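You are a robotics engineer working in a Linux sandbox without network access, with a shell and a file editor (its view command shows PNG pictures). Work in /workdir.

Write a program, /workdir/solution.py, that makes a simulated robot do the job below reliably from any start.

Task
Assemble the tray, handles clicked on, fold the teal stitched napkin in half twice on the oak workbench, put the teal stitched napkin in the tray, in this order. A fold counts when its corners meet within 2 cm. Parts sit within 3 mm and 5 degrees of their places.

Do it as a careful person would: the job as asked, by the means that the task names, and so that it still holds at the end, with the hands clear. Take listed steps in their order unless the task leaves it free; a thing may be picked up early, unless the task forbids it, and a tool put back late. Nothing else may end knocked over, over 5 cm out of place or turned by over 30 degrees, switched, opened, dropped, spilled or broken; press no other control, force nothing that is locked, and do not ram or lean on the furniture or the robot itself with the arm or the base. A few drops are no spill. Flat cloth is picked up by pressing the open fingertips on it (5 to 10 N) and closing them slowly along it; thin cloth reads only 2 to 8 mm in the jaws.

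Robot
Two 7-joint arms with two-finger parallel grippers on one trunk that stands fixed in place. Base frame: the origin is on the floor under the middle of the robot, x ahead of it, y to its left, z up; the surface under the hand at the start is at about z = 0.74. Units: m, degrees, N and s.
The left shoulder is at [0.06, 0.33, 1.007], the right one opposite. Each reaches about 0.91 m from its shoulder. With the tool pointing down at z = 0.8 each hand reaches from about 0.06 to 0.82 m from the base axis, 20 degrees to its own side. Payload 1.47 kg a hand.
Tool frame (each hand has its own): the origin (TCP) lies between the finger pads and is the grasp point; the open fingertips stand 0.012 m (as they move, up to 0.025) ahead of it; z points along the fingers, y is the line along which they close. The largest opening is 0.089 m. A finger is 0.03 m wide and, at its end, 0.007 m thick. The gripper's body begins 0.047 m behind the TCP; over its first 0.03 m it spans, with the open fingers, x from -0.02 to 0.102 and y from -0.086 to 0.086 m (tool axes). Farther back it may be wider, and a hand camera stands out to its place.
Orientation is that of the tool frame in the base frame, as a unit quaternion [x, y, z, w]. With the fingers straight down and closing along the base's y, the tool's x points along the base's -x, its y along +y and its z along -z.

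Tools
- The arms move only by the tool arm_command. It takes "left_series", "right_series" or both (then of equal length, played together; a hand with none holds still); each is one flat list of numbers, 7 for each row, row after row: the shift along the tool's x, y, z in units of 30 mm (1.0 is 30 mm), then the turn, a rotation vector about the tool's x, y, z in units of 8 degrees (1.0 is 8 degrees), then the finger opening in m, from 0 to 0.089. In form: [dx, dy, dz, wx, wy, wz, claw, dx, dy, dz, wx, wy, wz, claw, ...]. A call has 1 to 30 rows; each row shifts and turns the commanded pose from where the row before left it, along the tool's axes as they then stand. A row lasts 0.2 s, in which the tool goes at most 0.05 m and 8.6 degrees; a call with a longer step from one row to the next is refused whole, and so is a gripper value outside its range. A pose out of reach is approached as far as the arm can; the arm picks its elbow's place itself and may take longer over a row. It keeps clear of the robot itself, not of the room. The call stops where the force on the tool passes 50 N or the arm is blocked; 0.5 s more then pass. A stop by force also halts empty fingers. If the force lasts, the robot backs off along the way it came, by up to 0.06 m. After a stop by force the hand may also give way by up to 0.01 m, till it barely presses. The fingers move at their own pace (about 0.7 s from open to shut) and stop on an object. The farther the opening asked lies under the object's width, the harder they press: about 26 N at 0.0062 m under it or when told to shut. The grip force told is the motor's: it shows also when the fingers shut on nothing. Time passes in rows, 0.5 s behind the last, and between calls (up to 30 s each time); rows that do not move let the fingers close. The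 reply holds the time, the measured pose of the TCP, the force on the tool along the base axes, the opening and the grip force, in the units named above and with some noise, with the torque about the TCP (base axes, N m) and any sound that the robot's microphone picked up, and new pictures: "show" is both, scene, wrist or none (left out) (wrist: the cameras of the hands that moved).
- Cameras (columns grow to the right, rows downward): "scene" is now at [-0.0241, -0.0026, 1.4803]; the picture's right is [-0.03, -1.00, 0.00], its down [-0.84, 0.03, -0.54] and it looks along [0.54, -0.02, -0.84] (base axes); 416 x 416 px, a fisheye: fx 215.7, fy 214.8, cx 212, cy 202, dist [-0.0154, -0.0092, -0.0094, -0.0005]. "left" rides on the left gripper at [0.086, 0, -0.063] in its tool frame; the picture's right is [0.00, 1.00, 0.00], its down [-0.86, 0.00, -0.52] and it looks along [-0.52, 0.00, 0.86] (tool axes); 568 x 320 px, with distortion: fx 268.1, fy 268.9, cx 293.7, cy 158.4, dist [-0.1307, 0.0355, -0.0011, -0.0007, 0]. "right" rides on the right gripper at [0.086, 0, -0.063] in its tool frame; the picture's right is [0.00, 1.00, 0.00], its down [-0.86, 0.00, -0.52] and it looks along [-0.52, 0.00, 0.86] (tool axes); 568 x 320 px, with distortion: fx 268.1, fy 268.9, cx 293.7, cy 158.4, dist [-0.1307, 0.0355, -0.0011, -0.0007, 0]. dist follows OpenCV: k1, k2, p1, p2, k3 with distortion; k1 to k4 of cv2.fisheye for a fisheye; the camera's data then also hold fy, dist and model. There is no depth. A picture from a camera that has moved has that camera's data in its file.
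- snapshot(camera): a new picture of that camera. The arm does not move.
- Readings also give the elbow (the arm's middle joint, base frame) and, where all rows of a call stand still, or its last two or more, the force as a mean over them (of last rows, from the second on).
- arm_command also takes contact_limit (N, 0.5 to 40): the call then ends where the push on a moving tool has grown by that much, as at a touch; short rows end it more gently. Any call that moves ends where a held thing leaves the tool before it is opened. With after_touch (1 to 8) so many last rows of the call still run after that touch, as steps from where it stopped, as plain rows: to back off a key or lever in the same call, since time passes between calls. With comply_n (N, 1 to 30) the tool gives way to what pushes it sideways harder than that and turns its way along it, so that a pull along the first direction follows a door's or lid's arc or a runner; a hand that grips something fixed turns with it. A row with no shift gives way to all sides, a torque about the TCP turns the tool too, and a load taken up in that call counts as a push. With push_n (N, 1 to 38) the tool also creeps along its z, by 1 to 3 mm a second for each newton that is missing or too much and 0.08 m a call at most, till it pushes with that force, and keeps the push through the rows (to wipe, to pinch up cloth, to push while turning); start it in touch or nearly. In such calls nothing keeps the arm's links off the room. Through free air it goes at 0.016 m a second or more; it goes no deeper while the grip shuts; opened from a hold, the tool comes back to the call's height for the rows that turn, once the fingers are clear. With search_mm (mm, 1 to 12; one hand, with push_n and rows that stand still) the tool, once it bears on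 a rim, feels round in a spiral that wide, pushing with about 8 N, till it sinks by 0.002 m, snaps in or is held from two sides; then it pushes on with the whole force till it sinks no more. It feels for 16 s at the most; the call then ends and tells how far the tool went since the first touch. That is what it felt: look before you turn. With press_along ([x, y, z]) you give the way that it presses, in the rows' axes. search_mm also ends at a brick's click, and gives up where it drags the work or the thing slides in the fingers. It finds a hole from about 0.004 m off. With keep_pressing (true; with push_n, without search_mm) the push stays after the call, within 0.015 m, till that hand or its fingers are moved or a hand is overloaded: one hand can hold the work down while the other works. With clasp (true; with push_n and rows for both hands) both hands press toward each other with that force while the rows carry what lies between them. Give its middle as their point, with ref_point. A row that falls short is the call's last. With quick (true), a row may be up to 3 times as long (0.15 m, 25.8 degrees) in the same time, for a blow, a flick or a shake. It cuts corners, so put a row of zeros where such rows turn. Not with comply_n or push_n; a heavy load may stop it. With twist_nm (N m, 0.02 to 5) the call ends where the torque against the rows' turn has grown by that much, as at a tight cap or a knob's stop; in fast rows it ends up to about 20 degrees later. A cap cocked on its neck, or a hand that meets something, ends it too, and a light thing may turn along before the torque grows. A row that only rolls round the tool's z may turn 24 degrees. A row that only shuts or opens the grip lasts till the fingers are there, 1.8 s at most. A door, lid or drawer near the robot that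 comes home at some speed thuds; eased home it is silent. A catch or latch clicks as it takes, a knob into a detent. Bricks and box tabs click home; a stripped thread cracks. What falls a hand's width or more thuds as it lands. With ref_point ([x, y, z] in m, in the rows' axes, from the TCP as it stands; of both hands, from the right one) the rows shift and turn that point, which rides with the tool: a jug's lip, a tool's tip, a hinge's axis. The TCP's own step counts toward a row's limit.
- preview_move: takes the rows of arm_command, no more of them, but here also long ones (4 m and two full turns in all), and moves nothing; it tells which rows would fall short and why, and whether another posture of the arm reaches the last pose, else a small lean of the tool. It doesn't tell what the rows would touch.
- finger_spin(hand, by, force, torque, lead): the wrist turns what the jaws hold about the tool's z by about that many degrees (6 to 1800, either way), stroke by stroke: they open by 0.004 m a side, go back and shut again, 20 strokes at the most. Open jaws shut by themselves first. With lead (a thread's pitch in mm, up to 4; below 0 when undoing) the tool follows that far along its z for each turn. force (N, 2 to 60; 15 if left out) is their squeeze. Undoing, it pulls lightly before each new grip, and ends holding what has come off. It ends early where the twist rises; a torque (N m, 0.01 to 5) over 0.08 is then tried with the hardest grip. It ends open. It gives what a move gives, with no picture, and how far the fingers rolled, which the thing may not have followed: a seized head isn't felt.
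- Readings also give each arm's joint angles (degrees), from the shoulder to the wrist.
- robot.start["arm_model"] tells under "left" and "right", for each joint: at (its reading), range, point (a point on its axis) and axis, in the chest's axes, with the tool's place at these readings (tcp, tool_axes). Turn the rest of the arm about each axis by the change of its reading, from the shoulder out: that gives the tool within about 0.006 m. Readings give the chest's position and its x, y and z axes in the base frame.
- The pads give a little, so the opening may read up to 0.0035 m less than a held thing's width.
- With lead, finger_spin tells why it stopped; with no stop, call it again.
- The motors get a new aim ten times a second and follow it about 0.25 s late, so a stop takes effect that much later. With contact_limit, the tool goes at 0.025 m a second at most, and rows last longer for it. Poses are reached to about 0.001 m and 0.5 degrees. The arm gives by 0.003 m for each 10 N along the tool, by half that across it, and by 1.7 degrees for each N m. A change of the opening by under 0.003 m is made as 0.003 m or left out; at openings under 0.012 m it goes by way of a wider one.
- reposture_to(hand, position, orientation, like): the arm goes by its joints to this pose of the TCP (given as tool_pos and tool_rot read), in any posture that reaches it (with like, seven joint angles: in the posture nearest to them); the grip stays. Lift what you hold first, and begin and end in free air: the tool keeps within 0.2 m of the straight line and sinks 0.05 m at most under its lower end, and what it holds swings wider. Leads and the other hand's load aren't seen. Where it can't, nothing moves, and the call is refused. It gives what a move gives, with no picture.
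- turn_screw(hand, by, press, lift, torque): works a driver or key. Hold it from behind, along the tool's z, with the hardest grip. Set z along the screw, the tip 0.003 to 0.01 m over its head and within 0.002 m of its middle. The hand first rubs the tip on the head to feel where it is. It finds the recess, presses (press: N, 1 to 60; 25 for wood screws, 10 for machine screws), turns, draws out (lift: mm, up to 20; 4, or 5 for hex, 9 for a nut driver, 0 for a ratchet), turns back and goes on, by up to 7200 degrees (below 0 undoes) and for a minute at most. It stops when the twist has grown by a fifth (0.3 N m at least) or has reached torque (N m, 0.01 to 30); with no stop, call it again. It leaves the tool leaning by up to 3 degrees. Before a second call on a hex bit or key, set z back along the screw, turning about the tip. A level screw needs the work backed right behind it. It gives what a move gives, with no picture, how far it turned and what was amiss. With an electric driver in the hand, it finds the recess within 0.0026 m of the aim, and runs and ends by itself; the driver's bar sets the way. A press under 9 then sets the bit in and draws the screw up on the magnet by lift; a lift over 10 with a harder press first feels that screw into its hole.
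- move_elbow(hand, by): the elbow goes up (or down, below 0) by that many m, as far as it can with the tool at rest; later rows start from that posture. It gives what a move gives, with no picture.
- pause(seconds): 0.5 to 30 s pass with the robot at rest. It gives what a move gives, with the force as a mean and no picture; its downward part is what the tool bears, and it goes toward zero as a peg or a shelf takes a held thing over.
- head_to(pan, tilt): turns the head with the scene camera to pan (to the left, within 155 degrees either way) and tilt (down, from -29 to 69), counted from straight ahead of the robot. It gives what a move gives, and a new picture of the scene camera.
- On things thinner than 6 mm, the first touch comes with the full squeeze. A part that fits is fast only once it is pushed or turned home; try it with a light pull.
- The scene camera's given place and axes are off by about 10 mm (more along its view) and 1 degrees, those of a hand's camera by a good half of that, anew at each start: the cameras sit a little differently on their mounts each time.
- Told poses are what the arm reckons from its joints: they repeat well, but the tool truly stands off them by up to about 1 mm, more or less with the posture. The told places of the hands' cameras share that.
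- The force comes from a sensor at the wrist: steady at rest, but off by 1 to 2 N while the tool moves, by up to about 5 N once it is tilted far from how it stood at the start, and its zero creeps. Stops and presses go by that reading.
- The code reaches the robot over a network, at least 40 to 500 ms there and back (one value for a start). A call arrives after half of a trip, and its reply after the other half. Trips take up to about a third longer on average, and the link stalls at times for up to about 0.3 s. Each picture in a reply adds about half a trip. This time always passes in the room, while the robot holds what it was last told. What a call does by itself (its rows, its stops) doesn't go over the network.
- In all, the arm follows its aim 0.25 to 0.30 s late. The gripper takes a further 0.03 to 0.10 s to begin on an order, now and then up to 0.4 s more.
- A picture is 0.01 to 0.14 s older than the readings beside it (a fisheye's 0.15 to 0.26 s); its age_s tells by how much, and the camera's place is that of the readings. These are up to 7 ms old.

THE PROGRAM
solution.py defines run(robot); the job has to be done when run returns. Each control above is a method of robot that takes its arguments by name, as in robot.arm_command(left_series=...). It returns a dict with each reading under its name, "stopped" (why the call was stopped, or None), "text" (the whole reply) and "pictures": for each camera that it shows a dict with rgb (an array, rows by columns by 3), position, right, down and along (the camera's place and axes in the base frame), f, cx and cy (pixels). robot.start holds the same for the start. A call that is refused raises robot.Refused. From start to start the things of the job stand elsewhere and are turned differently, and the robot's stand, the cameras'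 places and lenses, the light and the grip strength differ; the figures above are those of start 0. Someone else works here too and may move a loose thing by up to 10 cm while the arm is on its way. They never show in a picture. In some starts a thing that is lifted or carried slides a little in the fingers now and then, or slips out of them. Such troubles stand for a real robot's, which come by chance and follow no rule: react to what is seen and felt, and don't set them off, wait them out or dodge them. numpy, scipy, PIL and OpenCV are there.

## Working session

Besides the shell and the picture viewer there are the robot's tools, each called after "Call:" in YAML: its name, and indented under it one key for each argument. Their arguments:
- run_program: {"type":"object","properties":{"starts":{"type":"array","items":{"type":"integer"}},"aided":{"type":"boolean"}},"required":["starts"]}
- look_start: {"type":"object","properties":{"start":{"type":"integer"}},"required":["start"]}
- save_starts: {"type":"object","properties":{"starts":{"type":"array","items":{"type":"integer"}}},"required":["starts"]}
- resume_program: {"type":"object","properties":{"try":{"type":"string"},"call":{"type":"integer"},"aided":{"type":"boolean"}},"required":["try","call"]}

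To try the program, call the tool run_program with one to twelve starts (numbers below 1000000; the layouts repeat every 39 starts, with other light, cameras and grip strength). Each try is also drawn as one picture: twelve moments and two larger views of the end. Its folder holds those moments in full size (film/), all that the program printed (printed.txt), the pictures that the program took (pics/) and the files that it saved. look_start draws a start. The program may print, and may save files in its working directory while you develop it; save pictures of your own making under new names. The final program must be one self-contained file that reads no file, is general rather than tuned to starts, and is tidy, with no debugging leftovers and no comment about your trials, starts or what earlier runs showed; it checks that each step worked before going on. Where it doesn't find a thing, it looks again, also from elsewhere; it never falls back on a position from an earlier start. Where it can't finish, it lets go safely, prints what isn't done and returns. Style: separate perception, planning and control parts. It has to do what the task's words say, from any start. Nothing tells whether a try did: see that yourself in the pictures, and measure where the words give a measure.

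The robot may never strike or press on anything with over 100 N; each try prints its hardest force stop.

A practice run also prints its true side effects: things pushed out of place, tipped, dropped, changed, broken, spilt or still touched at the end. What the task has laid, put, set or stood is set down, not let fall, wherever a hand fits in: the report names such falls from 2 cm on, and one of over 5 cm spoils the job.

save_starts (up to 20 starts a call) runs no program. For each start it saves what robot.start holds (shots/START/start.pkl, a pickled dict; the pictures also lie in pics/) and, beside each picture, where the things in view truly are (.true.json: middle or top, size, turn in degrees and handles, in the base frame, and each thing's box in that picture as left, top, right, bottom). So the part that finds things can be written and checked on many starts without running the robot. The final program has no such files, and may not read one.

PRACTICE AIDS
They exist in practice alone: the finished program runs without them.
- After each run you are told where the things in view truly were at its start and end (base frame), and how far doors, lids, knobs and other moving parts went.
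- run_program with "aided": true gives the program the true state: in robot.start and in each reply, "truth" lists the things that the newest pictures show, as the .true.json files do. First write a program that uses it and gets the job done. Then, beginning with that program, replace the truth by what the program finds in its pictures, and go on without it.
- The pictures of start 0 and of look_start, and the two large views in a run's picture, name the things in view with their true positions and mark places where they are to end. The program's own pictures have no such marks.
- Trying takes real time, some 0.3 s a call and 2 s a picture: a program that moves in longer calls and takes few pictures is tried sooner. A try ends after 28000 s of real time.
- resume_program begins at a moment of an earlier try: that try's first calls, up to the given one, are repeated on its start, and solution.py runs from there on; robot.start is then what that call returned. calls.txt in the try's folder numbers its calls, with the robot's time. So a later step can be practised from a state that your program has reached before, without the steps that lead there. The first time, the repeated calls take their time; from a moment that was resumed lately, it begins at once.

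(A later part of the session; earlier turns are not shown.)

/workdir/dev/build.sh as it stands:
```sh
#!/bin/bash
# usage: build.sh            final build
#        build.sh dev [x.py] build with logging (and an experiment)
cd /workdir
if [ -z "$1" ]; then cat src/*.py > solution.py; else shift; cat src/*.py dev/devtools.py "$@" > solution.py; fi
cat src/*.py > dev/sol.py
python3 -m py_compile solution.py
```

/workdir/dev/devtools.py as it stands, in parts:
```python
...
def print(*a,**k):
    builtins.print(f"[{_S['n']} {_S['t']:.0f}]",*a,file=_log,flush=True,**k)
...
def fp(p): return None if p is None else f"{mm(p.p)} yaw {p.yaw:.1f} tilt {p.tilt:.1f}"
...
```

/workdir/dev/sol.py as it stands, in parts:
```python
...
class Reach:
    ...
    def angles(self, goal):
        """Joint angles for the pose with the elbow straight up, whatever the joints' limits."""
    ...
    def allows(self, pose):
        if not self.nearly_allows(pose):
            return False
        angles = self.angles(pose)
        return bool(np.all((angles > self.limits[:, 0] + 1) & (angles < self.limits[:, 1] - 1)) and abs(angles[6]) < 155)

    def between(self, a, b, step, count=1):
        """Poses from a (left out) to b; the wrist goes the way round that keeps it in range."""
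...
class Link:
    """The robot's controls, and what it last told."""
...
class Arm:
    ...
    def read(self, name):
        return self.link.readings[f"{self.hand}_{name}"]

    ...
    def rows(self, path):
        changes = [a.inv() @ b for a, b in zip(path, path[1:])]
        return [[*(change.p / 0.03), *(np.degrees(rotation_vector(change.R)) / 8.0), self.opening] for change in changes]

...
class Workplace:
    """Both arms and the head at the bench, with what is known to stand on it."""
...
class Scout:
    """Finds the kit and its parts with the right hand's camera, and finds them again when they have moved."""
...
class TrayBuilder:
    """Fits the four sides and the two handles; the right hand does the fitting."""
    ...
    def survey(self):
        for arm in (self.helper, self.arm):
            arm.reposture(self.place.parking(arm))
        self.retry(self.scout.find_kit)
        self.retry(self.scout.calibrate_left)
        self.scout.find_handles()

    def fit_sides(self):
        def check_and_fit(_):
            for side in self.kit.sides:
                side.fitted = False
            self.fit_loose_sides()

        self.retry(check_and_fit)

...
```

```bash
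cd /workdir && ls runs/078_start2023 runs/078_start2023/pics | head -80; cat src/40_plan.py; cat dev/devtools.py
```

```text
runs/078_start2023:
calls.txt
film
film.png
pics
printed.txt
solution.py

runs/078_start2023/pics:
000_left.json
000_left.png
000_right.json
000_right.png
000_scene.json
000_scene.png
005_scene.json
005_scene.png
007_scene.json
007_scene.png
009_right.json
009_right.png
012_right.json
012_right.png
015_right.json
015_right.png
022_left.json
022_left.png
025_left.json
025_left.png
029_right.json
029_right.png
031_right.json
031_right.png
034_right.json
034_right.png
036_right.json
036_right.png
039_right.json
039_right.png
041_right.json
041_right.png
044_right.json
044_right.png
051_right.json
051_right.png
065_right.json
065_right.png
067_right.json
067_right.png
070_right.json
070_right.png
072_right.json
072_right.png
078_right.json
078_right.png
091_right.json
091_right.png
096_right.json
096_right.png
098_right.json
098_right.png
100_right.json
100_right.png
107_right.json
107_right.png
121_right.json
121_right.png
123_right.json
123_right.png
125_right.json
125_right.png
128_right.json
128_right.png
135_right.json
135_right.png
137_right.json
137_right.png
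139_right.json
139_right.png
141_right.json


# ======================================================================================
# Planning: what an arm can reach, where it looks from, how it grips and which way it goes
# ======================================================================================
class Reach:
    """One arm's kinematics."""

    WRIST_BACK, WRIST_OFFSET, STRETCH = 0.247, 0.076, 0.6485

    def __init__(self, readings, hand):
        model = readings["arm_model"][hand]
        chest = Pose(readings["chest position"], np.array(readings["chest axes"]).T)
        self.points, self.axes = chest(model["point"]), unit(model["axis"]) @ chest.R.T
        self.shoulder, self.zero_angles = self.points[0], np.radians(model["at"])
        self.zero_tool = chest @ Pose(model["tcp"], np.array(model["tool_axes"]).T)
        self.limits = np.array(model["range"], float)

    def to_wrist(self, pose):
        return pose.p - self.WRIST_BACK * pose.R[:, 2] - self.shoulder

    def spare(self, pose):
        """How much farther the arm could stretch at this pose of the tool."""
        v = self.to_wrist(pose)
        along = v @ pose.R[:, 2]
        return self.STRETCH - np.hypot(along, np.sqrt(max(v @ v - along ** 2, 0.0)) - self.WRIST_OFFSET)

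    def roll(self, pose):
        """The tool's turn away from facing straight out from the shoulder."""
        return wrap(self._split(pose.R)[0] - heading(self.to_wrist(pose)))

    @staticmethod
    def _split(R):
        """Axes as (facing, lean): the upright tool's heading and the turn that leans it."""
        axis = np.array([R[1, 2], -R[0, 2], 0.0])
        lean = unit(axis) * np.arctan2(length(axis), -R[2, 2])
        return heading(rotation(lean).T @ R[:, 0]), lean

    def _forward(self, angles):
        frame, points, axes = Pose(), [], []
        for point, axis, angle in zip(self.points, self.axes, angles - self.zero_angles):
            points.append(frame(point))
            axes.append(frame.R @ axis)
            R = rotation(axis * angle)
            frame = frame @ Pose(point - R @ point, R)
        return frame @ self.zero_tool, np.array(points), np.array(axes)

    def angles(self, goal):
        """Joint angles for the pose with the elbow straight up, whatever the joints' limits."""
        angles = np.radians([heading(self.to_wrist(goal)), 20.0, 0.0, 110.0, 0.0, 50.0, -self.roll(goal)])
        for _ in range(40):
            tool, points, axes = self._forward(angles)
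            error = np.r_[goal.p - tool.p, 0.3 * rotation_vector(goal.R @ tool.R.T)]
            if length(error) < 2 * MM:
                break
            jacobian = np.r_[np.cross(axes, tool.p - points).T, 0.3 * axes.T] * [1, 1, 0, 1, 1, 1, 1]
            step = jacobian.T @ np.linalg.solve(jacobian @ jacobian.T + 1e-4 * np.eye(6), error)
            angles = angles + step * min(1.0, 0.3 / max(np.abs(step).max(), 1e-9))
        return np.degrees(angles)

    def nearly_allows(self, pose):
        return self.spare(pose) > 3 * MM and abs(self.roll(pose)) < 150

    def allows(self, pose):
        if not self.nearly_allows(pose):
            return False
        angles = self.angles(pose)
        return bool(np.all((angles > self.limits[:, 0] + 1) & (angles < self.limits[:, 1] - 1)) and abs(angles[6]) < 155)

    def between(self, a, b, step, count=1):
        """Poses from a (left out) to b; the wrist goes the way round that keeps it in range."""
        (facing, lean_a), (facing_b, lean_b) = self._split(a.R), self._split(b.R)
        swing = self.roll(b) - self.roll(a)
        swing += wrap(facing_b - facing - swing)
        angle = abs(swing) + np.degrees(length(lean_b - lean_a))
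        count = int(max(count, np.ceil(length(b.p - a.p) / step), np.ceil(angle / 8.0)))
        return [Pose(a.p + t * (b.p - a.p), rotation(lean_a + t * (lean_b - lean_a)) @ tool_axes(facing + t * swing))
                for t in np.arange(1, count + 1) / count]

    def leaned_in(self, pose, about, spare=0.012):
        """The pose, leaned about a point towards the shoulder as far as the reach needs."""
        axis = np.cross(Z, at_level(self.shoulder - about, 0.0))
        for degrees in range(0, 60, 4):
            leaned = pose.turned(axis, degrees, about)
            if self.spare(leaned) > spare:
                break
        return leaned


def plan_view(reach, outline, solids, target, distance, facing, slant=0.0, aside=0.0):
    """A pose from which the hand camera looks at the target; `slant` tips its view towards `facing`."""
    sight, axes = unit(CAMERA_SEAT.R[:, 2] + 0.12 * X), tool_axes(facing, slant + 25.0)
    for farther in np.arange(0.0, 0.2, 0.015):
        pose = Pose(target - axes @ (CAMERA_SEAT.p + sight * (distance + farther) + aside * Y), axes)
        pose = reach.leaned_in(pose, target)
        if keeps_clear(pose(outline), solids, 0.02):
            break
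    return pose


def plan_route(reach, start, goal, outline, solids, margin=8 * MM):
    """Waypoints to the goal: straight if that is clear, else over what is in the way, as low as may be."""
    def clear(a, b):
        return all(keeps_clear(pose(outline), solids, margin) for pose in [a] + reach.between(a, b, 0.015))

    if clear(start, goal):
        return [goal]
    for rise in np.arange(0.0, 0.16, 0.012):
        level = max(start.p[2], goal.p[2]) + rise
        up, over = (Pose(at_level(pose.p, level), pose.R) for pose in (start, goal))
        if clear(up, over):
            break
    return [up, over, goal]


class Grasp:
    """How a part is gripped: the tool's pose in its frame, the width between the jaws, and their opening before."""

    def __init__(self, tip, axes, width, opening):
        self.tool = Pose(tip - axes[:, 2] * fingertip_depth(width), axes)
        self.width, self.opening = width, opening

    def has_room(self, pose, solids, spare=0.0):
        """Whether the gripper, open and shut, clears the solids with the part at this pose, with more to spare beside it."""
        tool = (pose @ self.tool).raised(spare)
        return all(keeps_clear(tool(gripper_outline(opening)), solids, MM + spare) for opening in (self.width, self.opening))

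    def covers(self, points):
        """The share of these points of the part that lie between the pads."""
        local = self.tool.inv()(points)
        return np.mean((np.abs(local[:, 0]) < 14.5 * MM) & (local[:, 2] < fingertip_depth(self.width) - 0.7 * MM))


def top_grasp(part, offset, facing=0.0, lean=0.0, low=None):
    """A grip across the part's thickness from over its top; `low` is the height of the fingertips on it."""
    low = low or (2.5 * MM if part.kind == "handle" else 12 * MM)
    tip = [offset, 0.0, low + 0.015 * abs(np.sin(np.radians(lean)))]
    return Grasp(tip, tool_axes(facing, lean), part.thickness, part.thickness + 0.02)


def plan_fitting(reach, part, place, solids):
    """A grasp with which the part can be taken as it stands and put in its place, and the pose to put it at."""
    if part.pose.tilt > (25 if part.kind == "handle" else 50):
        return None
    is_side = part.kind != "handle"
    offsets = (0.0, -0.02, 0.02, -0.04, 0.04, -0.06, 0.06) if is_side else (0.0,)
    lows = (12 * MM, 21 * MM) if is_side else (2.5 * MM, 7 * MM)
    options = []
    for offset, facing, lean, low in itertools.product(offsets, (0, 180), range(-16, 49, 8), lows):
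        grasp = top_grasp(part, offset, facing, lean, low)
        pick = part.pose @ grasp.tool
        if not (reach.nearly_allows(pick) and reach.nearly_allows(pick.raised(0.05))):
            continue
        for goal, tilt in itertools.product((place, place.reversed()), (0, -3, 3, -5, 5) if part.kind == "plain side" else (0,)):
            goal = goal.turned(goal.R[:, 0], tilt)
            put = goal @ grasp.tool
            if reach.nearly_allows(put) and reach.nearly_allows(put.raised(0.06)):
                stretch = max(0.02 - min(reach.spare(pick), reach.spare(put)), 0.0)
                cost = (abs(offset) / 0.02 + abs(lean) / 16 + abs(tilt) / 2 + 3 * (low > lows[0]) + stretch / 0.008
                        + (reach.roll(pick) / 90) ** 2 + (reach.roll(put) / 90) ** 2)
                options.append((cost, grasp, goal))
    for _, grasp, goal in sorted(options, key=lambda option: option[0])[:150]:
        if all(grasp.has_room(pose, solids) and reach.allows(pose @ grasp.tool) for pose in (part.pose, goal)):
            return grasp, goal
    return None


def plan_entry(kit, goal):
    """A notched side's pose over its place, shifted and turned to meet the slots of the plain sides as they stand."""
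    slots = [min(wall.pose([[-Kit.WALL_AT, 0, 0], [Kit.WALL_AT, 0, 0]]), key=lambda slot: length(slot - goal.p))
             for wall in kit.sides[:2]]
    rear, front = sorted(slots, key=lambda slot: slot @ goal.R[:, 0])
    return Pose(at_level((rear + front) / 2, goal.p[2]), turn(Z, heading(front - rear)))


def holds(part):
    """Pairs of faces by which a part can be gripped: their middle, half extent, direction and distance (mm)."""
    if part.kind == "handle":
        return [(7 * Z, (0, 4.5, 6.5), X, 44), (17.7 * Z, (9, 0.3, 0), Z, 35.5), (7 * Z, (9, 0, 6), Y, 10)]
    return ([(17 * Z + x * X, (9, 2.5, 0), Z, 34) for x in (0, -72, 72)]
            + [(z * Z + x * X, (9, 0, 7), Y, 6) for x in (0, -45, 45) for z in (8, 26)])


def can_be_passed_on(part, closing, axes, centre):
    """Whether a grip leaves the other hand room to take the part from over its top."""
    if part.kind == "handle":
        return closing is X and axes[2, 0] < 0 and -0.12 < axes[2, 2] < 0.45
    return closing is Z and abs(axes[0, 2]) < 0.3 and centre @ axes[:, 0] > -1


def plan_loose_grasp(reach, part, solids):
    """The best grasp on a part that lies anyhow and whether it can be handed over from it, or None."""
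    down, options = -part.pose.R[2], []
    grid = np.array(list(itertools.product((-1, -0.33, 0.33, 1), repeat=3)))
    for (centre, extent, closing, width), spin, skew, way in itertools.product(
            holds(part), (0, -12, 12, -25, 25, -38, 38), (0, -6, 6, -12, 12, -17, 17), (-1, 1)):
        approach = turn(closing, spin) @ unit(down - (down @ closing) * closing)
        axes = np.c_[np.cross(way * closing, approach), way * closing, approach] @ turn(X, skew)
        slope = abs(axes[:, 1] @ down)
        if abs(closing @ down) > 0.7 or abs(skew) > 6 and (part.kind == "handle" or slope > abs(closing @ down)):
            continue
        tool = part.pose @ Grasp(centre * MM, axes, width * MM, None).tool
        if not (reach.allows(tool) and reach.spare(tool.raised(0.04)) > 8 * MM):
            continue
        passable = can_be_passed_on(part, closing, axes, centre)
        faces = [(centre + side * closing * width / 2 + grid * extent) * MM for side in (-1, 1)]
        for depth, aside, slack in itertools.product(np.arange(-3.0, 8.0, 0.9), (0, -5, 5, -10, 10, -15, 15), (20, 9)):
            grasp = Grasp((centre + axes @ [aside, 0.0, depth]) * MM, axes, width * MM, (width + slack) * MM)
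            covered = min(grasp.covers(face) for face in faces)
            cost = (abs(spin) / 15 + abs(aside) / 8 + (20 - slack) / 8 + 5 * (1 - covered) + 3 * slope + abs(centre[0]) / 50
                    + (abs(skew) / 5 + depth / 10 if part.kind == "handle" else abs(skew) / 12 - depth / 6)
                    + 5 * (not passable) + 10 * (covered < 0.3))
            if covered > 0.2:
                options += [(cost, grasp, passable, 1.5 * MM), (cost + 2, grasp, passable, 0.0)][:1 if part.misses else 2]
    for _, grasp, passable, spare in sorted(options, key=lambda option: option[0]):
        if grasp.has_room(part.pose, solids) and grasp.has_room(part.pose, solids, spare):
            return grasp, passable
    return None


def plan_push(reach, part, kit):
    """Where the shut fingertips go down beside a part that can't be gripped, and the stroke that gives it more room."""
    points, solids, fingers = part.pose(part.outline), kit.solids(part), gripper_outline(0.0)
    middle, lowered = at_level(points.mean(0), max(points[:, 2].min(), kit.floor_under(points).min())), points - 1.5 * MM * Z
    hurdles = kit.uprights(part) + [floor for floor in kit.floors() if floor.high[2] > middle[2] + 3 * MM
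                                    and floor.distance(at_level(middle, floor.high[2])) > 0.005]

    def room(shift):
        return min(box.distance(points + shift).min() for box in hurdles)

    def worth(shift):
        far = length((middle + shift - reach.shoulder)[:2])
        return min(room(shift), 0.018) - 0.3 * max(far - 0.66, 3 * (far - 0.7), 0.33 - far, 0.0) - 0.1 * length(shift)

    shifts = [direction(way) * distance for way in range(0, 360, 20) for distance in (0.012, 0.024, 0.04, 0.07)]
    shifts = [shift for shift in shifts
              if all(room(shift * t) > min(room(0.0) - MM, 2 * MM) for t in np.linspace(0.1, 1.0, 10))]
    for shift, turned, rise in itertools.product(sorted(shifts, key=worth, reverse=True), (0, -90, 90, -45, 45), (2, 8, 14)):
        way, facing = unit(shift), heading(shift) + turned
        facing += 180 * (abs(wrap(facing - heading(middle - reach.shoulder))) > 90)
        tool = reach.leaned_in(Pose(middle + Z * fingertip_depth(0.0), tool_axes(facing)), middle, 0.035)
        tool = tool.raised(middle[2] + rise * MM - tool(fingers)[:, 2].min())
        if keeps_clear(lowered, finger_boxes(tool, 0.0), 0.0):
            continue
        stroke = shift + MM * way
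        while not keeps_clear(points, finger_boxes(tool, 0.0), 3 * MM):
            stroke = stroke + 2 * MM * way * keeps_clear(lowered, finger_boxes(tool, 0.0), 0.0)
            tool = tool.shifted(-2 * MM * way)
        if all(keeps_clear(pose(fingers), solids, MM) and reach.allows(pose)
               for pose in (tool.shifted(stroke * t) for t in np.linspace(0.0, 1.0, 6))):
            return tool, stroke
    raise Mishap(f"there is no room to get at a {part.kind}")


def plan_handover(part, grasp):
    """How the right hand holds the part out over a spot of the bench, and the left hand's grasp on it there."""
    held = Pose(Z * 0.06, turn(X, -0.55 * angle_between(-grasp.tool.R[:, 2], Z)))
    held = max((held, held.reversed()), key=lambda pose: (pose @ grasp.tool).p[2] - pose(part.centre)[2])
    if part.kind == "handle":
        return held, top_grasp(part, 0.0, 0 if held.R[0, 0] > 0 else 180, low=4 * MM)
    away = -np.sign(grasp.tool.R[0, 0])
    offset = grasp.tool(Z * 0.024)[0] + away * 0.07
    return held, top_grasp(part, offset, 0 if away > 0 else 180, low=14 * MM)


def plan_spot(bench, kit, part, needs, near=MID_BENCH):
    """A free place on the bench near a given one; `needs` pairs arms' reaches with tool poses counted from that place."""
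    points, room = bench
    needed = 0.07 if part.kind == "handle" else 0.125
    for other in kit.parts:
        if other is not part:
            room = np.minimum(room, length((points - other.middle)[:, :2]) - (0.02 if other.kind == "handle" else 0.1))
    cost = length((points[:, :2] - near) * [1.5, 1.0]) + 10 * np.maximum(needed - room, 0.0)
    spots = [at_level(points[k], kit.level) for k in np.argsort(cost)[:1500:5]]
    return next((spot for spot in spots if all(reach.allows(tool.shifted(spot)) for reach, tool in needs)), spots[0])

# ---- development only ----
import sys, builtins, pickle, time, os, json, traceback, functools
_log=open('log.txt','w'); _S={'n':0,'t':0.0,'truth':[],'meta':{}}
def print(*a,**k):
    builtins.print(f"[{_S['n']} {_S['t']:.0f}]",*a,file=_log,flush=True,**k)
def truth(name): return [t for t in _S['truth'] if name in t['name']]
def mm(v): return np.round(np.asarray(v)*1000,1).tolist()
def fp(p): return None if p is None else f"{mm(p.p)} yaw {p.yaw:.1f} tilt {p.tilt:.1f}"
def mm6(p): return f"{mm(p.p)} {np.degrees(rotation_vector(p.R)).round(2).tolist()}"
def variant():
    import fcntl
    with open('/workdir/dev/queue.txt','r+') as f:
        fcntl.flock(f,fcntl.LOCK_EX); ls=f.read().split('\n'); f.seek(0); f.truncate(); f.write('\n'.join(ls[1:]))
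    print('VARIANT',ls[0]); return eval('dict('+ls[0]+')')
_known=('stopped','text','clock','pictures','truth','chest position','chest axes','head pan, tilt','arm_model')
class Recorder:
    def __init__(s,robot):
        s.r=robot; s.Refused=robot.Refused; s.start=dict(robot.start)
        if 'arm_model' not in s.start: s.start['arm_model']=pickle.load(open('/workdir/shots/0/start.pkl','rb'))['arm_model']
        _S['truth']=s.start.get('truth',[]); s.meta=open('meta.jsonl','w')
    def __getattr__(s,name):
        def f(**k):
            _S['n']+=1
            try: r=getattr(s.r,name)(**k)
            except s.Refused as e: print('REFUSED',name,e); raise
            _S['t']=r.get('clock',_S['t'])
            if r.get('pictures'): _S['truth']=r.get('truth',[])
            odd={q:v for q,v in r.items() if q not in _known and not q.startswith(('left_','right_')) and 'joints allow' not in q and q!='taken' and not q.startswith(('stopped in','stops so'))}
            opts={q:v for q,v in k.items() if not q.endswith('series') and q not in('press_along','like','orientation')}
            hands=[h for h in('left','right') if h+'_series' in k or k.get('hand')==h]
            if name!='snapshot': print('  .',name[:5],opts or '',*[f"{h[0]}{mm(r[h+'_tool_pos'])} F{r[h+'_force']} w{r[h+'_grip_width']*1000:.1f} J{np.round(r[h+'_joint angles']).astype(int).tolist()}".replace(', ',',') for h in hands],(r['stopped'] or '')[:90])
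            if odd: print('ODD',odd,opts)
            s.meta.write(json.dumps(dict(n=_S['n'],name=name,t=_S['t'],w={h:r.get(h+'_grip_width') for h in('left','right')},truth=r.get('truth') if r.get('pictures') else None))+'\n'); s.meta.flush()
            return r
        return f
def trace(owner,name,after=None,before=None):
    g=globals(); fn=g[name] if owner is None else getattr(owner,name)
    @functools.wraps(fn)
    def w(*a,**k):
        b=before and before(*a,**k)
        if b: print('>',name,b)
        t=time.process_time(); r=fn(*a,**k)
        if after:
            try: print('<',name,after(r,*a,**k),f'({time.process_time()-t:.1f}s)')
            except Exception: print('trace error',traceback.format_exc()[-300:])
        return r
    if owner is None: g[name]=w
    else: setattr(owner,name,w)
def near_truth(name,p):
    ts=truth(name)
    if not ts: return 'no truth'
    t=min(ts,key=lambda t:length(np.array(t['centre'])-p)); return f"err {mm(p-np.array(t['centre']))} true yaw {t['yaw']} tilt {t['tilt']}"
def keep_state(place,tag):
    pickle.dump(dict(kit=place.kit and (place.kit.pose.p,place.kit.pose.R,[(q.kind,q.pose.p,q.pose.R,q.fitted) for q in place.kit.parts]),lens={a:(l.error,l.bench_colour) for a,l in(('left',place.left.lens),('right',place.right.lens),('scene',place.head_lens))}),open(f'state_{tag}.pkl','wb'))
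trace(None,'calibrate',lambda r,v,kit,d:f"{mm(v[0].lens.error[:3])} {np.degrees(v[0].lens.error[3:]).round(2)} share {r[1]:.2f} {near_truth('napkin tray',r[0](Z*0.010))} yaw {r[0].yaw:.2f}")
trace(None,'fit_tray',lambda r,v,kit,*a,**k:f"share {r[1]:.2f} d {mm(r[0].p-kit.pose.p)} {r[0].yaw:.2f} {near_truth('napkin tray',r[0](Z*0.010))}")
trace(None,'fit_standing_side',lambda r,v,side,*a,**k:f"share {r[1]:.2f} {fp(r[0])} {near_truth(side.kind.split()[0],r[0](Z*(0.017 if 'plain' in side.kind else 0.021)))}")
trace(None,'find_side',lambda r,v,side,*a,**k:f"score {r[1]:.2f} {fp(r[0])} {near_truth(side.kind.split()[0],r[0](Z*(0.017 if 'plain' in side.kind else 0.021)))}")
trace(None,'find_handle',lambda r,*a,**k:r and f"{fp(r)} {near_truth('handle',r(Z*0.018))}")
_fh=fit_handle
def fit_handle(patches,guess,*doubt):
    r=_fh(patches,guess,*doubt)
    if sys._getframe(1).f_code.co_name!='<genexpr>': print('< fit_handle',f"cost {r[2]:.0f} share {r[1]:.2f} d {mm6(guess.inv()@r[0])} {near_truth('handle',r[0](Z*0.018))}")
    return r
trace(None,'plan_fitting',lambda r,reach,part,*a:r and f"{part.kind} tip {mm(r[0].tool(Z*0.0245))} lean {angle_between(r[0].tool.R[:,2],-Z):.0f} tilt {r[1].tilt:.0f} spare {reach.spare(r[1]@r[0].tool)*1000:.0f} roll {reach.roll(part.pose@r[0].tool):.0f} {reach.roll(r[1]@r[0].tool):.0f} goal {mm((r[1]@r[0].tool).p)}")
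trace(None,'plan_loose_grasp',lambda r,reach,part,*a:r and f"{r[1]} w {mm(r[0].width)} op {mm(r[0].opening)} tip {mm(r[0].tool(Z*fingertip_depth(r[0].width)))} z {r[0].tool.R[:,2].round(2)} roll {reach.roll(part.pose@r[0].tool):.0f}")
trace(TrayBuilder,'stand_aside',lambda r,s,p:f'{r} {p.kind}')
trace(None,'plan_push',lambda r,*a:f"{mm(r[0].p)} {r[0].R[:,2].round(2)} {mm(r[1])}")
trace(None,'plan_spot',lambda r,*a:mm(r))
trace(TrayBuilder,'is_home',lambda r,s,p:f"{r} {p.kind} {fp((s.kit.pose@p.place).inv()@p.pose)}")
trace(TrayBuilder,'reseat',lambda r,s,p,*a:p.kind)
trace(TrayBuilder,'sound',lambda r,s,p:f"{mm(s.arm.pose.p[2]-_S['z0']-0.007)}",lambda s,p:_S.update(z0=(p@s.arm.grasp.tool).p[2]))
for _n in('lower','thread'): trace(TrayBuilder,_n,lambda r,s,p,h:f"off {mm(p.pose.p-h.p)} tq {np.round(s.arm.read('ft_torque'),2).tolist()}",lambda s,p,h:f"{mm(p.pose.p-h.p)} rot {np.degrees(rotation_vector(p.pose.R@h.R.T)).round(2)}")
trace(None,'plan_entry',lambda r,k,g:f"{mm(r.p-g.p)} {wrap(r.yaw-g.yaw):.2f}")
_ss=shows_side
def shows_side(views,side,kit):
    print('shows_side',side.kind,round(SIDE_TOPS[side.kind].fit(views, side.pose, (1, 1, 1, 0.01, 0.5, 0.5), lambda _: kit.uprights(), (3, 2))[1],2)); return _ss(views,side,kit)
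trace(TrayBuilder,'slide_in',lambda r,s,w,*k:f"{r} {'slot' if k else 'rim'} {w.round(1)}")
TrayBuilder.ATTEMPTS=4
trace(TrayBuilder,'survey',lambda r,s:keep_state(s.place,'survey'))
trace(TrayBuilder,'fit_sides',lambda r,s:keep_state(s.place,'sides'))
trace(TrayBuilder,'fit_handles',lambda r,s:keep_state(s.place,'handles'))
_run=run
def run(robot):
    try: (globals().get('experiment') or _run)(Recorder(robot))
    except Exception: print('CRASH',traceback.format_exc())
    print('END')
```

```bash
cd /workdir && ls runs/078_start2022/pics | tail -40; cat dev/sq2.py; cat dev/x_f.py; cat dev/x_n.py
```

```text
312_left.json
312_left.png
314_left.json
314_left.png
319_left.json
319_left.png
326_left.json
326_left.png
334_left.json
334_left.png
343_left.json
343_left.png
351_left.json
351_left.png
354_right.json
354_right.png
356_right.json
356_right.png
358_right.json
358_right.png
361_left.json
361_left.png
365_right.json
365_right.png
370_right.json
370_right.png
379_right.json
379_right.png
388_right.json
388_right.png
390_right.json
390_right.png
392_right.json
392_right.png
394_right.json
394_right.png
396_right.json
396_right.png
398_right.json
398_right.png
import sys,glob,cv2,numpy as np,os
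d=sys.argv[1]; ims=[]
for k in sys.argv[2:]:
    f=glob.glob(f'/workdir/runs/{d}/pics/{int(k):03d}_*.png')[0]; im=cv2.imread(f); im=cv2.resize(im,(568,320))[:,70:498]; im=np.clip(im*(215/np.percentile(im,95)),0,255).astype(np.uint8)
    cv2.putText(im,k,(2,14),0,0.5,(0,255,0),1); ims.append(im)
while len(ims)%3: ims.append(ims[0]*0)
cv2.imwrite('/workdir/dev/v.png',np.vstack([np.hstack(ims[r:r+3]) for r in range(0,len(ims),3)]))
def imm(v): return np.round(np.asarray(v)*1000).astype(int).tolist()
def spread(C): return round(1000*max(np.linalg.norm(a-b) for a in C for b in C))
_N={'I':None,'ims':[],'p':''}
def corners(link):
    if 'truth' not in link.readings: _N['top']=0; _N['t']={'centre':np.zeros(3)}; return np.zeros((4,3))
    link.call('snapshot',camera='scene')
    ts=truth('teal')
    if not ts: link.call('head_to',pan=10,tilt=55); ts=truth('teal')
    if not ts: _N['top']=0; return np.zeros((4,3))
    t=_N['t']=ts[0]; C=np.array(t['own_corners']); _N['top']=round((t['top_z']-0.74)*1000)
    if _N['I'] is None:
        o=np.argsort(-C[:,0]); fl,fr=sorted(o[:2],key=lambda i:-C[i,1]); nl,nr=sorted(o[2:],key=lambda i:-C[i,1]); _N['I']=[fl,nl,fr,nr]
    return C[_N['I']]
def _watch():
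    F=NapkinFolder; pinch,drape,carry,f2,st=F.pinch,F.drape,F.carry,F.fold_second,F.stroke
    def state(s):
        C=corners(s.link); return f"{spread(C)} {imm(C-C[2:].mean(0))} z{_N['top']}"
    def pinch2(s,tools,*a,**k):
        if _N['I'] is None: corners(s.link)
        if a[0]==6:
            t=next(iter(tools.values())); _N['m']=imm(-Pose(t.p,turn(Z,heading(t.R[:,0]))).inv()(corners(s.link))[:,1]-0.0445)
        pinch(s,tools,*a,**k); _N['p']=f"w {[mm(a.width) for a in tools]}"
    def drape2(s,arms,*a):
        drape(s,arms,*a); C=corners(s.link); print('RESULT1',[imm(C[i]-C[j])[:2] for i,j in((0,1),(2,3))],_N['p'])
    def st2(s,arm,start):
        if start.p[2]>0.75: print('PINCH','tray',state(s).replace(' ',''))
        st(s,arm,start)
        if not s.strokes and start.p[2]<0.75: print('RESULT2',state(s))
    def carry2(s,a):
        _N['area0']=a.area; carry(s,a); print('RESULT3',state(s),'at',imm(s.kit.pose.inv()(_N['t']['centre'])[:2]),_N['p'],'m',_N['m'])
    F.pinch,F.drape,F.carry,F.stroke=pinch2,drape2,carry2,st2
    fo=find_outline; lb=F.is_left_behind
    def lb2(s,view,end):
        sh=cloth_share(view, end(np.mgrid[-0.045:-0.015:7j, 0.0:0.05:11j, 0:0:1j].reshape(3, -1).T))
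        print('PINCH',f"{s.left.width*1000:.1f}/{sh:.2f}")
        return lb(view,end)
    F.is_left_behind=lb2; wf=F.work_fingers
    def wf2(s,arms,ops,**k):
        wf(s,arms,ops,**k)
        if k.get('push_n')==10 and ops[-1]==0: print('PINCH',f"w{s.left.width*1000:.1f}")
    F.work_fingers=wf2
    def fo2(view,kit,*a):
        o=fo(view,kit,*a)
        if o and a: print('PINCH',f"a{o.area/_N.get('area0',1):.2f}")
        if o and o.is_whole and view.opening>0.08:
            print('O',imm(o.frame.p[:2]),round(o.frame.yaw,1),imm(o.size),round(o.area/o.size.prod(),2))
            if o.size.min()<0.2:
                im=cv2.resize(view.from_above(view.rgb[...,1],o.frame.p+Y*0.05*(o.size.max()>0.2),0.09,MM)[0][::-1,::-1],(120,120),interpolation=cv2.INTER_AREA); _N['ims'].append(cv2.cvtColor(np.clip(im*230/np.percentile(im,95),0,255).astype(np.uint8),cv2.COLOR_GRAY2BGR))
                cv2.imwrite('seq1.png',np.hstack(_N['ims'][-10:]))
        return o
    globals()['find_outline']=fo2
    sb=Outline.is_shown_by
    def sb2(o,view):
        outward = unit((o.edge - o.frame.p) * [1, 1, 0]) * 0.012
        inner, outer = (points[view.sees(points)] for points in (o.edge - outward, o.edge + outward))
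        print('SHOWN',len(inner),len(outer),round(cloth_share(view,inner),2),round(cloth_share(view,outer),2)); return sb(o,view)
    Outline.is_shown_by=sb2
    trace(None,'plan_carry',lambda r,reach,sq,low,kit:f"aside {mm(sq.frame.inv()(r[0].p)[1])} give {fp(r[2])} roll {reach.roll(r[2]):.0f} spare {[round(reach.spare(p)*1000) for p in r]} clear {1000*min(b.distance(r[2](gripper_outline(WIDE_OPEN))).min() for b in kit.uprights()):.1f}")
_watch(); TrayBuilder.ATTEMPTS=7
def experiment(robot):
    place=Workplace(robot); scout=Scout(place); tray,N=TrayBuilder(place,scout),NapkinFolder(place,scout)
    for arm in (place.left,place.right): arm.reposture(place.parking(arm))
    tray.retry(scout.find_kit); tray.retry(scout.calibrate_left)
    try: N.fold(); N.put_in_tray(); print('Done')
    except Failed as e: print('Stopped',e)
```

```bash
cd /workdir && cat > dev/x_short.py <<'EOF'
_mv=Link.move
def mv2(s,goals_of,*a,**k):
    try: return _mv(s,goals_of,*a,**k)
    except FellShort:
        if sys._getframe(1).f_code.co_name!='move' or 'tries' not in sys._getframe(1).f_locals:
            for arm,g in goals_of.items():
                print('SHORT',arm.hand,fp(arm.pose),'->',fp(g[-1]),'allows',arm.reach.allows(g[-1]),np.round(arm.reach.angles(g[-1])),'now',arm.read('joint angles'))
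                print(s.readings.get('text','')[:700].replace('\n',' | '))
                try:
                    r=s.robot.preview_move(**{arm.hand+'_series':np.ravel(arm.rows([arm.pose]+arm.reach.between(arm.pose,g[-1],0.02))[:30]).tolist()})
                    print('PREVIEW',r['text'][:700].replace('\n',' | '))
                except Exception as e: print('preview error',repr(e))
        raise
Link.move=mv2
def experiment(robot):
    place=Workplace(robot); scout=Scout(place); tray=TrayBuilder(place,scout)
    print(place.left.reach.limits.tolist())
    try: tray.survey(); tray.fit_sides(); print('Done')
    except Failed as e: print('Stopped',e)
EOF
sed -i "s/_S\['t'\]=r.get('clock',_S\['t'\])/_S['t']=r.get('clock',_S['t'])\n            if name=='preview_move': return r/" dev/devtools.py && dev/build.sh dev dev/x_short.py && python3 dev/sq2.py 078_start2022 312 314 319 326 334 343 351 354 361 && grep -n "" runs/078_start2022/calls.txt | sed -n '255,352p' | awk '{printf "%s %s %s; ",$1,$2,$4}'; ls runs/078_start2022/pics | grep png | tail -32 | tr '\n' ' '
```

```text
255:255 499.6 arm_command; 256:256 508.5 arm_command; 257:257 516.1 arm_command; 258:258 519.9 arm_command; 259:259 520.1 snapshot; 260:260 524.1 arm_command; 261:261 525.9 arm_command; 262:262 529.7 arm_command; 263:263 530.6 arm_command; 264:264 531.6 arm_command; 265:265 532.6 arm_command; 266:266 534.6 arm_command; 267:267 534.8 snapshot; 268:268 536.2 arm_command; 269:269 536.5 snapshot; 270:270 538.5 arm_command; 271:271 538.8 snapshot; 272:272 540.1 arm_command; 273:273 542.4 arm_command; 274:274 546.6 arm_command; 275:275 550.4 arm_command; 276:276 550.6 snapshot; 277:277 553.3 arm_command; 278:278 555.0 arm_command; 279:279 557.2 arm_command; 280:280 558.2 arm_command; 281:281 560.2 arm_command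; 282:282 560.4 snapshot; 283:283 562.5 arm_command; 284:284 563.4 arm_command; 285:285 565.2 arm_command; 286:286 568.8 arm_command; 287:287 569.9 arm_command; 288:288 570.9 arm_command; 289:289 573.0 arm_command; 290:290 573.1 snapshot; 291:291 575.2 arm_command; 292:292 576.2 arm_command; 293:293 578.0 arm_command; 294:294 581.7 arm_command; 295:295 582.7 arm_command; 296:296 583.7 arm_command; 297:297 585.6 arm_command; 298:298 585.9 snapshot; 299:299 587.9 arm_command; 300:300 588.9 arm_command; 301:301 590.7 arm_command; 302:302 594.2 arm_command; 303:303 595.2 arm_command; 304:304 596.2 arm_command; 305:305 598.4 arm_command; 306:306 598.6 snapshot; 307:307 601.0 arm_command; 308:308 604.5 arm_command; 309:309 604.7 snapshot; 310:310 606.7 arm_command; 311:311 606.9 snapshot; 312:312 608.8 arm_command; 313:313 609.0 snapshot; 314:314 612.1 arm_command; 315:315 614.9 arm_command; 316:316 615.1 snapshot; 317:317 617.6 arm_command; 318:318 622.2 arm_command; 319:319 622.4 snapshot; 320:320 623.7 arm_command; 321:321 625.6 arm_command; 322:322 635.8 arm_command; 323:323 642.2 arm_command; 324:324 642.4 snapshot; 325:325 644.9 arm_command; 326:326 648.1 arm_command; 327:327 649.9 arm_command; 328:328 655.0 arm_command; 329:329 656.1 arm_command; 330:330 657.3 arm_command; 331:331 659.9 arm_command; 332:332 660.1 snapshot; 333:333 664.2 arm_command; 334:334 666.0 arm_command; 335:335 667.8 arm_command; 336:336 671.4 arm_command; 337:337 672.5 arm_command; 338:338 673.6 arm_command; 339:339 674.6 arm_command; 340:340 678.0 arm_command; 341:341 678.2 snapshot; 342:342 680.3 arm_command; 343:343 680.5 snapshot; 344:344 682.4 arm_command; 345:345 682.6 snapshot; 346:346 684.3 arm_command; 347:347 684.5 snapshot; 348:348 686.7 arm_command; 349:349 686.9 snapshot; 350:350 688.8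 arm_command; 351:351 689.0 snapshot; 352:352 692.2 arm_command; 237_right.png 258_right.png 260_right.png 264_left.png 266_left.png 274_left.png 276_left.png 279_right.png 290_left.png 292_left.png 301_left.png 310_left.png 312_left.png 314_left.png 319_left.png 326_left.png 334_left.png 343_left.png 351_left.png 354_right.png 356_right.png 358_right.png 361_left.png 365_right.png 370_right.png 379_right.png 388_right.png 390_right.png 392_right.png 394_right.png 396_right.png 398_right.png 
```

Call:
run_program:
  starts: [2023]
  aided: true

```text
start 2023: the program ran to its end; ended at 257 s after 130 calls; force stops 0; side effects: none; picture: runs/079_start2023/film.png
truly, at the start (base frame, m): notched tray side middle [0.588, -0.17, 0.767], turned 0.0 degrees; plain tray side middle [0.588, -0.216, 0.763], turned 0.0 degrees; notched tray side middle [0.588, -0.262, 0.767], turned 0.0 degrees; plain tray side middle [0.588, -0.308, 0.763], turned 0.0 degrees; brass handle middle [0.648, -0.483, 0.744], turned 136.0 degrees; brass handle middle [0.53, -0.418, 0.748], turned 174.0 degrees; teal stitched napkin middle [0.615, 0.316, 0.741], its own corners [[0.74, 0.188, 0.741], [0.745, 0.432, 0.742], [0.498, 0.439, 0.741], [0.493, 0.195, 0.743]], 100% lying open; oak workbench top [0.598, -0.34, 0.74], turned -90.0 degrees; tray top [0.588, -0.025, 0.754], turned -90.0 degrees; tray parts board middle [0.588, -0.16, 0.751], turned -90.0 degrees; napkin tray middle [0.588, -0.025, 0.75], turned -90.0 degrees
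truly, at the end (base frame, m): notched tray side middle [0.589, 0.058, 0.771], turned 0.0 degrees; plain tray side middle [0.673, -0.025, 0.767], turned 90.0 degrees; notched tray side middle [0.59, -0.109, 0.771], turned 0.0 degrees; plain tray side middle [0.506, -0.025, 0.767], turned 90.0 degrees; brass handle middle [0.53, -0.418, 0.748], turned 174.0 degrees; teal stitched napkin middle [0.615, 0.316, 0.741], its own corners [[0.74, 0.188, 0.741], [0.745, 0.432, 0.742], [0.498, 0.439, 0.741], [0.493, 0.195, 0.743]], 100% lying open; oak workbench top [0.598, -0.34, 0.74], turned -90.0 degrees; tray top [0.589, -0.026, 0.754], turned -90.0 degrees; napkin tray middle [0.589, -0.026, 0.75], turned -90.0 degrees; tray parts board middle [0.588, -0.16, 0.751], turned -90.0 degrees
```

```bash
cd /workdir && head -1 runs/079_start2023/log.txt; ls runs/078_start2023/film; cat src/00_head.py | sed -n 1,60p; cat src/10_kit.py | sed -n 1,119p; grep -n "def free_bench" -A28 src/*.py
```

```text
[0 0] [[-175.0, 175.0], [-116.0, 118.0], [-175.0, 175.0], [-3.0, 181.0], [-175.0, 175.0], [-95.0, 178.0], [-175.0, 175.0]]
00_0s.png
01_11s.png
02_37s.png
03_61s.png
04_79s.png
05_103s.png
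06_124s.png
07_156s.png
08_190s.png
09_226s.png
10_287s.png
11_330s.png
"""Assemble the napkin tray, click its handles on, fold the napkin twice and lay it in the tray.

Lengths are in metres and angles in degrees; the outlines of parts are listed in millimetres.
"""
import functools
import itertools

import cv2
import numpy as np
from scipy.ndimage import map_coordinates
from scipy.optimize import least_squares
from scipy.spatial.transform import Rotation

MM = 0.001
X, Y, Z = np.eye(3)
RANDOM = np.random.default_rng(0)


class Failed(Exception):
    """The job cannot go on."""


class Mishap(Exception):
    """One attempt at a step went wrong; the step may be tried again."""


# ======================================================================================
# Geometry
# ======================================================================================
def length(v):
    return np.linalg.norm(v, axis=-1)


def unit(v):
    return np.asarray(v, float) / np.maximum(length(v), 1e-12)[..., None]


def rotation(vector):
    return cv2.Rodrigues(np.asarray(vector, float))[0]


def rotation_vector(matrix):
    return Rotation.from_matrix(matrix).as_rotvec()


def turn(axis, degrees):
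    return rotation(unit(axis) * np.radians(degrees))


def wrap(degrees):
    return (degrees + 180.0) % 360.0 - 180.0


def heading(v):
    return np.degrees(np.arctan2(v[1], v[0]))


def direction(degrees):
    return np.array([np.cos(np.radians(degrees)), np.sin(np.radians(degrees)), 0.0])



# ======================================================================================
# Models of the gripper and of the tray kit
# ======================================================================================
BENCH_LEVEL = 0.74
MID_BENCH, RIGHT_BENCH = (0.42, -0.06), (0.44, -0.32)  # where both hands reach, and out of the left one's way
WIDE_OPEN = 0.089
CAMERA_SEAT = Pose([0.086, 0.0, -0.063], np.array([[0, 1, 0], [-0.8549, 0, -0.5188], [-0.5188, 0, 0.8549]]).T)


def fingertip_depth(opening):
    """How far the fingertips stand ahead of the TCP: they swing forward as they close."""
    return np.sqrt(0.055 ** 2 - (opening / 2 - 0.009) ** 2) - 0.030


def finger_boxes(tool, opening):
    tip, inner = fingertip_depth(opening) / MM, opening / 2 / MM
    steps = [(15, 7, tip, tip - 7.5), (15, 12.5, tip - 7.5, tip - 40), (17, 25, tip - 40, tip - 57), (19, 38, tip - 57, -47)]
    return [Box(tool, (-half, side * inner, front), (half, side * (inner + thickness), back))
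            for half, thickness, front, back in steps for side in (-1, 1)]


def body_boxes(tool):
    return [Box(tool, (-20, -86, -47), (20, 86, -77)), Box(tool, (20, -50, -47), (106, 50, -90)),
            Box(tool, (-48, -60, -77), (55, 60, -270))]


@functools.lru_cache(maxsize=64)
def gripper_outline(opening):
    """Points on the gripper's surface, in the tool frame."""
    return np.concatenate([box.skin(5 * MM) for box in finger_boxes(Pose(), opening)]
                          + [box.skin(20 * MM) for box in body_boxes(Pose())])


class Part:
    """A side or a handle. Its frame: the middle of its lower edge, x along it, z up."""

    SHAPES = {
        "plain side": [((-98, -3, 0), (98, 3, 34))],
        "notched side": [((-98, -3, 0), (98, 3, 34)), ((22.5, -3, 34), (46, 3, 42)), ((-46, -3, 34), (-22.5, 3, 42))],
        "handle": [((-22, -5, 0), (22, 5, 14)), ((14.5, -2.5, 14), (19.5, 2.5, 33)),
                   ((-19.5, -2.5, 14), (-14.5, 2.5, 33)), ((-17, -2.5, 30.5), (17, 2.5, 35.5))]}

    def __init__(self, kind, pose, place=None):
        self.kind, self.pose, self.place = kind, pose, place
        self.fitted = self.held = self.clicked = False
        self.misses = 0
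        self.outline = np.concatenate([box.skin(6 * MM) for box in self.boxes(Pose())])
        self.thickness = 10 * MM if kind == "handle" else 6 * MM
        self.centre = Z * 17 * MM

    def boxes(self, pose=None):
        return [Box(pose or self.pose, *corners) for corners in self.SHAPES[self.kind]]

    @property
    def middle(self):
        return self.pose(self.centre)


class Kit:
    """The parts board with all that is on it. Its frame: under the tray's middle, the rack towards -y."""

    BOARD, BASE = ((-110, -385, 0), (110, 115, 6)), ((-106, -106, 6), (106, 106, 14))
    RACK, LEVELS = (-145, -191, -237, -283), (0, 6, 10, 14)
    FLOOR, WALL_AT, WALL_TOP = 14 * MM, 83 * MM, 44 * MM
    SEATS = (Pose([0, 0.083, 0.034]), Pose([0, -0.083, 0.034]))

    def __init__(self, pose):
        self.pose, self.handles = pose, []
        orders = [("plain side", self.RACK[1], 90), ("plain side", self.RACK[3], -90),
                  ("notched side", self.RACK[0], 180), ("notched side", self.RACK[2], 0)]
        self.sides = [Part(kind, pose @ Pose([0, y * MM, 6 * MM]),
                           Pose(R=turn(Z, yaw)) @ Pose([0, -self.WALL_AT, 10 * MM])) for kind, y, yaw in orders]

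    @property
    def level(self):
        return self.pose.p[2]

    @property
    def parts(self):
        return self.sides + self.handles

    def move_to(self, pose):
        """Take a new estimate of the frame; what rests on the board goes with it."""
        board, change, self.pose = Box(self.pose, *self.BOARD), pose @ self.pose.inv(), pose
        for part in self.parts:
            if not part.held and board.distance(at_level(part.middle, self.level)) < 5 * MM:
                part.pose = change @ part.pose

    def floors(self):
        bench = Box(Pose([0, 0, self.level]), (-2000, -2000, -200), (2000, 2000, 0))
        return [bench, Box(self.pose, *self.BOARD), Box(self.pose, *self.BASE)]

    def floor_under(self, points):
        """The level of the bench, the board or the base under each point."""
        x, y, _ = np.moveaxis(self.pose.inv()(points) / MM, -1, 0)
        on_base, on_board = np.maximum(np.abs(x), np.abs(y)) < 96, (np.abs(x) < 108) & (y > -383) & (y < 113)
        return self.level + np.select([on_base, on_board], [14, 6], 0) * MM

    def settled(self, part, pose):
        """The pose, lifted out of the floor under it if it sinks in a little."""
        points = pose(part.outline)
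        return pose.raised(np.clip((self.floor_under(points) - points[:, 2]).max(), 0.0, 2.5 * MM))

    def is_taken(self, side, pose):
        """Whether another side is where this one would be at the pose."""
        core = pose(np.array(list(itertools.product(range(-70, 71, 20), [0], (3, 17, 31)))) * MM)
        return any(np.mean(other.boxes()[0].distance(core) < 0) > 0.25 for other in self.sides if other is not side)

    def uprights(self, without=None):
        blocks = [((45 * a, y + 3.6 * b, 6), (63 * a, y + 8.8 * b, 18))
                  for y in self.RACK for a in (-1, 1) for b in (-1, 1)]
        pegs = [((27 * a, -342.5, 6), (63.5 * a, -336, 22)) for a in (-1, 1)]
        return ([Box(self.pose, *corners) for corners in blocks + pegs]
                + [box for part in self.parts if part is not without for box in part.boxes()])

    def solids(self, without=None):
        return self.floors() + self.uprights(without)
src/30_find.py:118:def free_bench(view, level):
src/30_find.py-119-    """Points of the bench, each with its distance from whatever is not bare bench."""
src/30_find.py-120-    red, blue, _ = view.colours()
src/30_find.py-121-    bare, points = view.from_above(np.hypot(red, blue) < 0.12, np.array([0.5, 0.0, level]), 0.6, 5 * MM)
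src/30_find.py-122-    bare = cv2.medianBlur((bare > 0.5).astype(np.uint8), 3)
src/30_find.py-123-    return points.reshape(-1, 3), cv2.distanceTransform(bare, cv2.DIST_L2, 5).ravel() * 5 * MM
src/30_find.py-124-
src/30_find.py-125-
src/30_find.py-126-def fit_tray(views, kit, walls, radius):
src/30_find.py-127-    """The tray's frame from the rims of board and base, the free grooves and the walls that stand in the others."""
src/30_find.py-128-    to_kit = kit.pose.inv()
src/30_find.py-129-    segments = [(a, b, out) for a, b, out in groove_segments()
src/30_find.py-130-                if all(length(to_kit(side.pose.p) - np.add(a, b) * MM / 2) > 0.014 for side in kit.sides)]
src/30_find.py-131-    for wall in walls:
src/30_find.py-132-        place = to_kit @ wall.pose
src/30_find.py-133-        segments += [(place(np.array(a) * MM) / MM, place(np.array(b) * MM) / MM, place.R @ out)
src/30_find.py-134-                     for a, b, out in top_segments(wall.kind)]
src/30_find.py-135-    fixed = [box for part in kit.parts if not part.fitted for box in part.boxes()]
src/30_find.py-136-
src/30_find.py-137-    def solids(pose):
src/30_find.py-138-        return fixed + [box for part in kit.parts if part.fitted for box in part.boxes(pose @ to_kit @ part.pose)]
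src/30_find.py-139-    edges = Edges([*segments, *rim_segments()])
src/30_find.py-140-    return edges.fit_near(views, kit.pose, (4, 4, 0.05, 0.01, 0.01, 2.5), solids, (radius, radius))
src/30_find.py-141-
src/30_find.py-142-
src/30_find.py-143-def shows_side(views, side, kit):
src/30_find.py-144-    """Whether the top of a side is seen where it is thought to be."""
src/30_find.py-145-    return SIDE_TOPS[side.kind].fit(views, side.pose, (1, 1, 1, 0.01, 0.5, 0.5), lambda _: kit.uprights(), (3, 2))[1] > 0.45
src/30_find.py-146-
```

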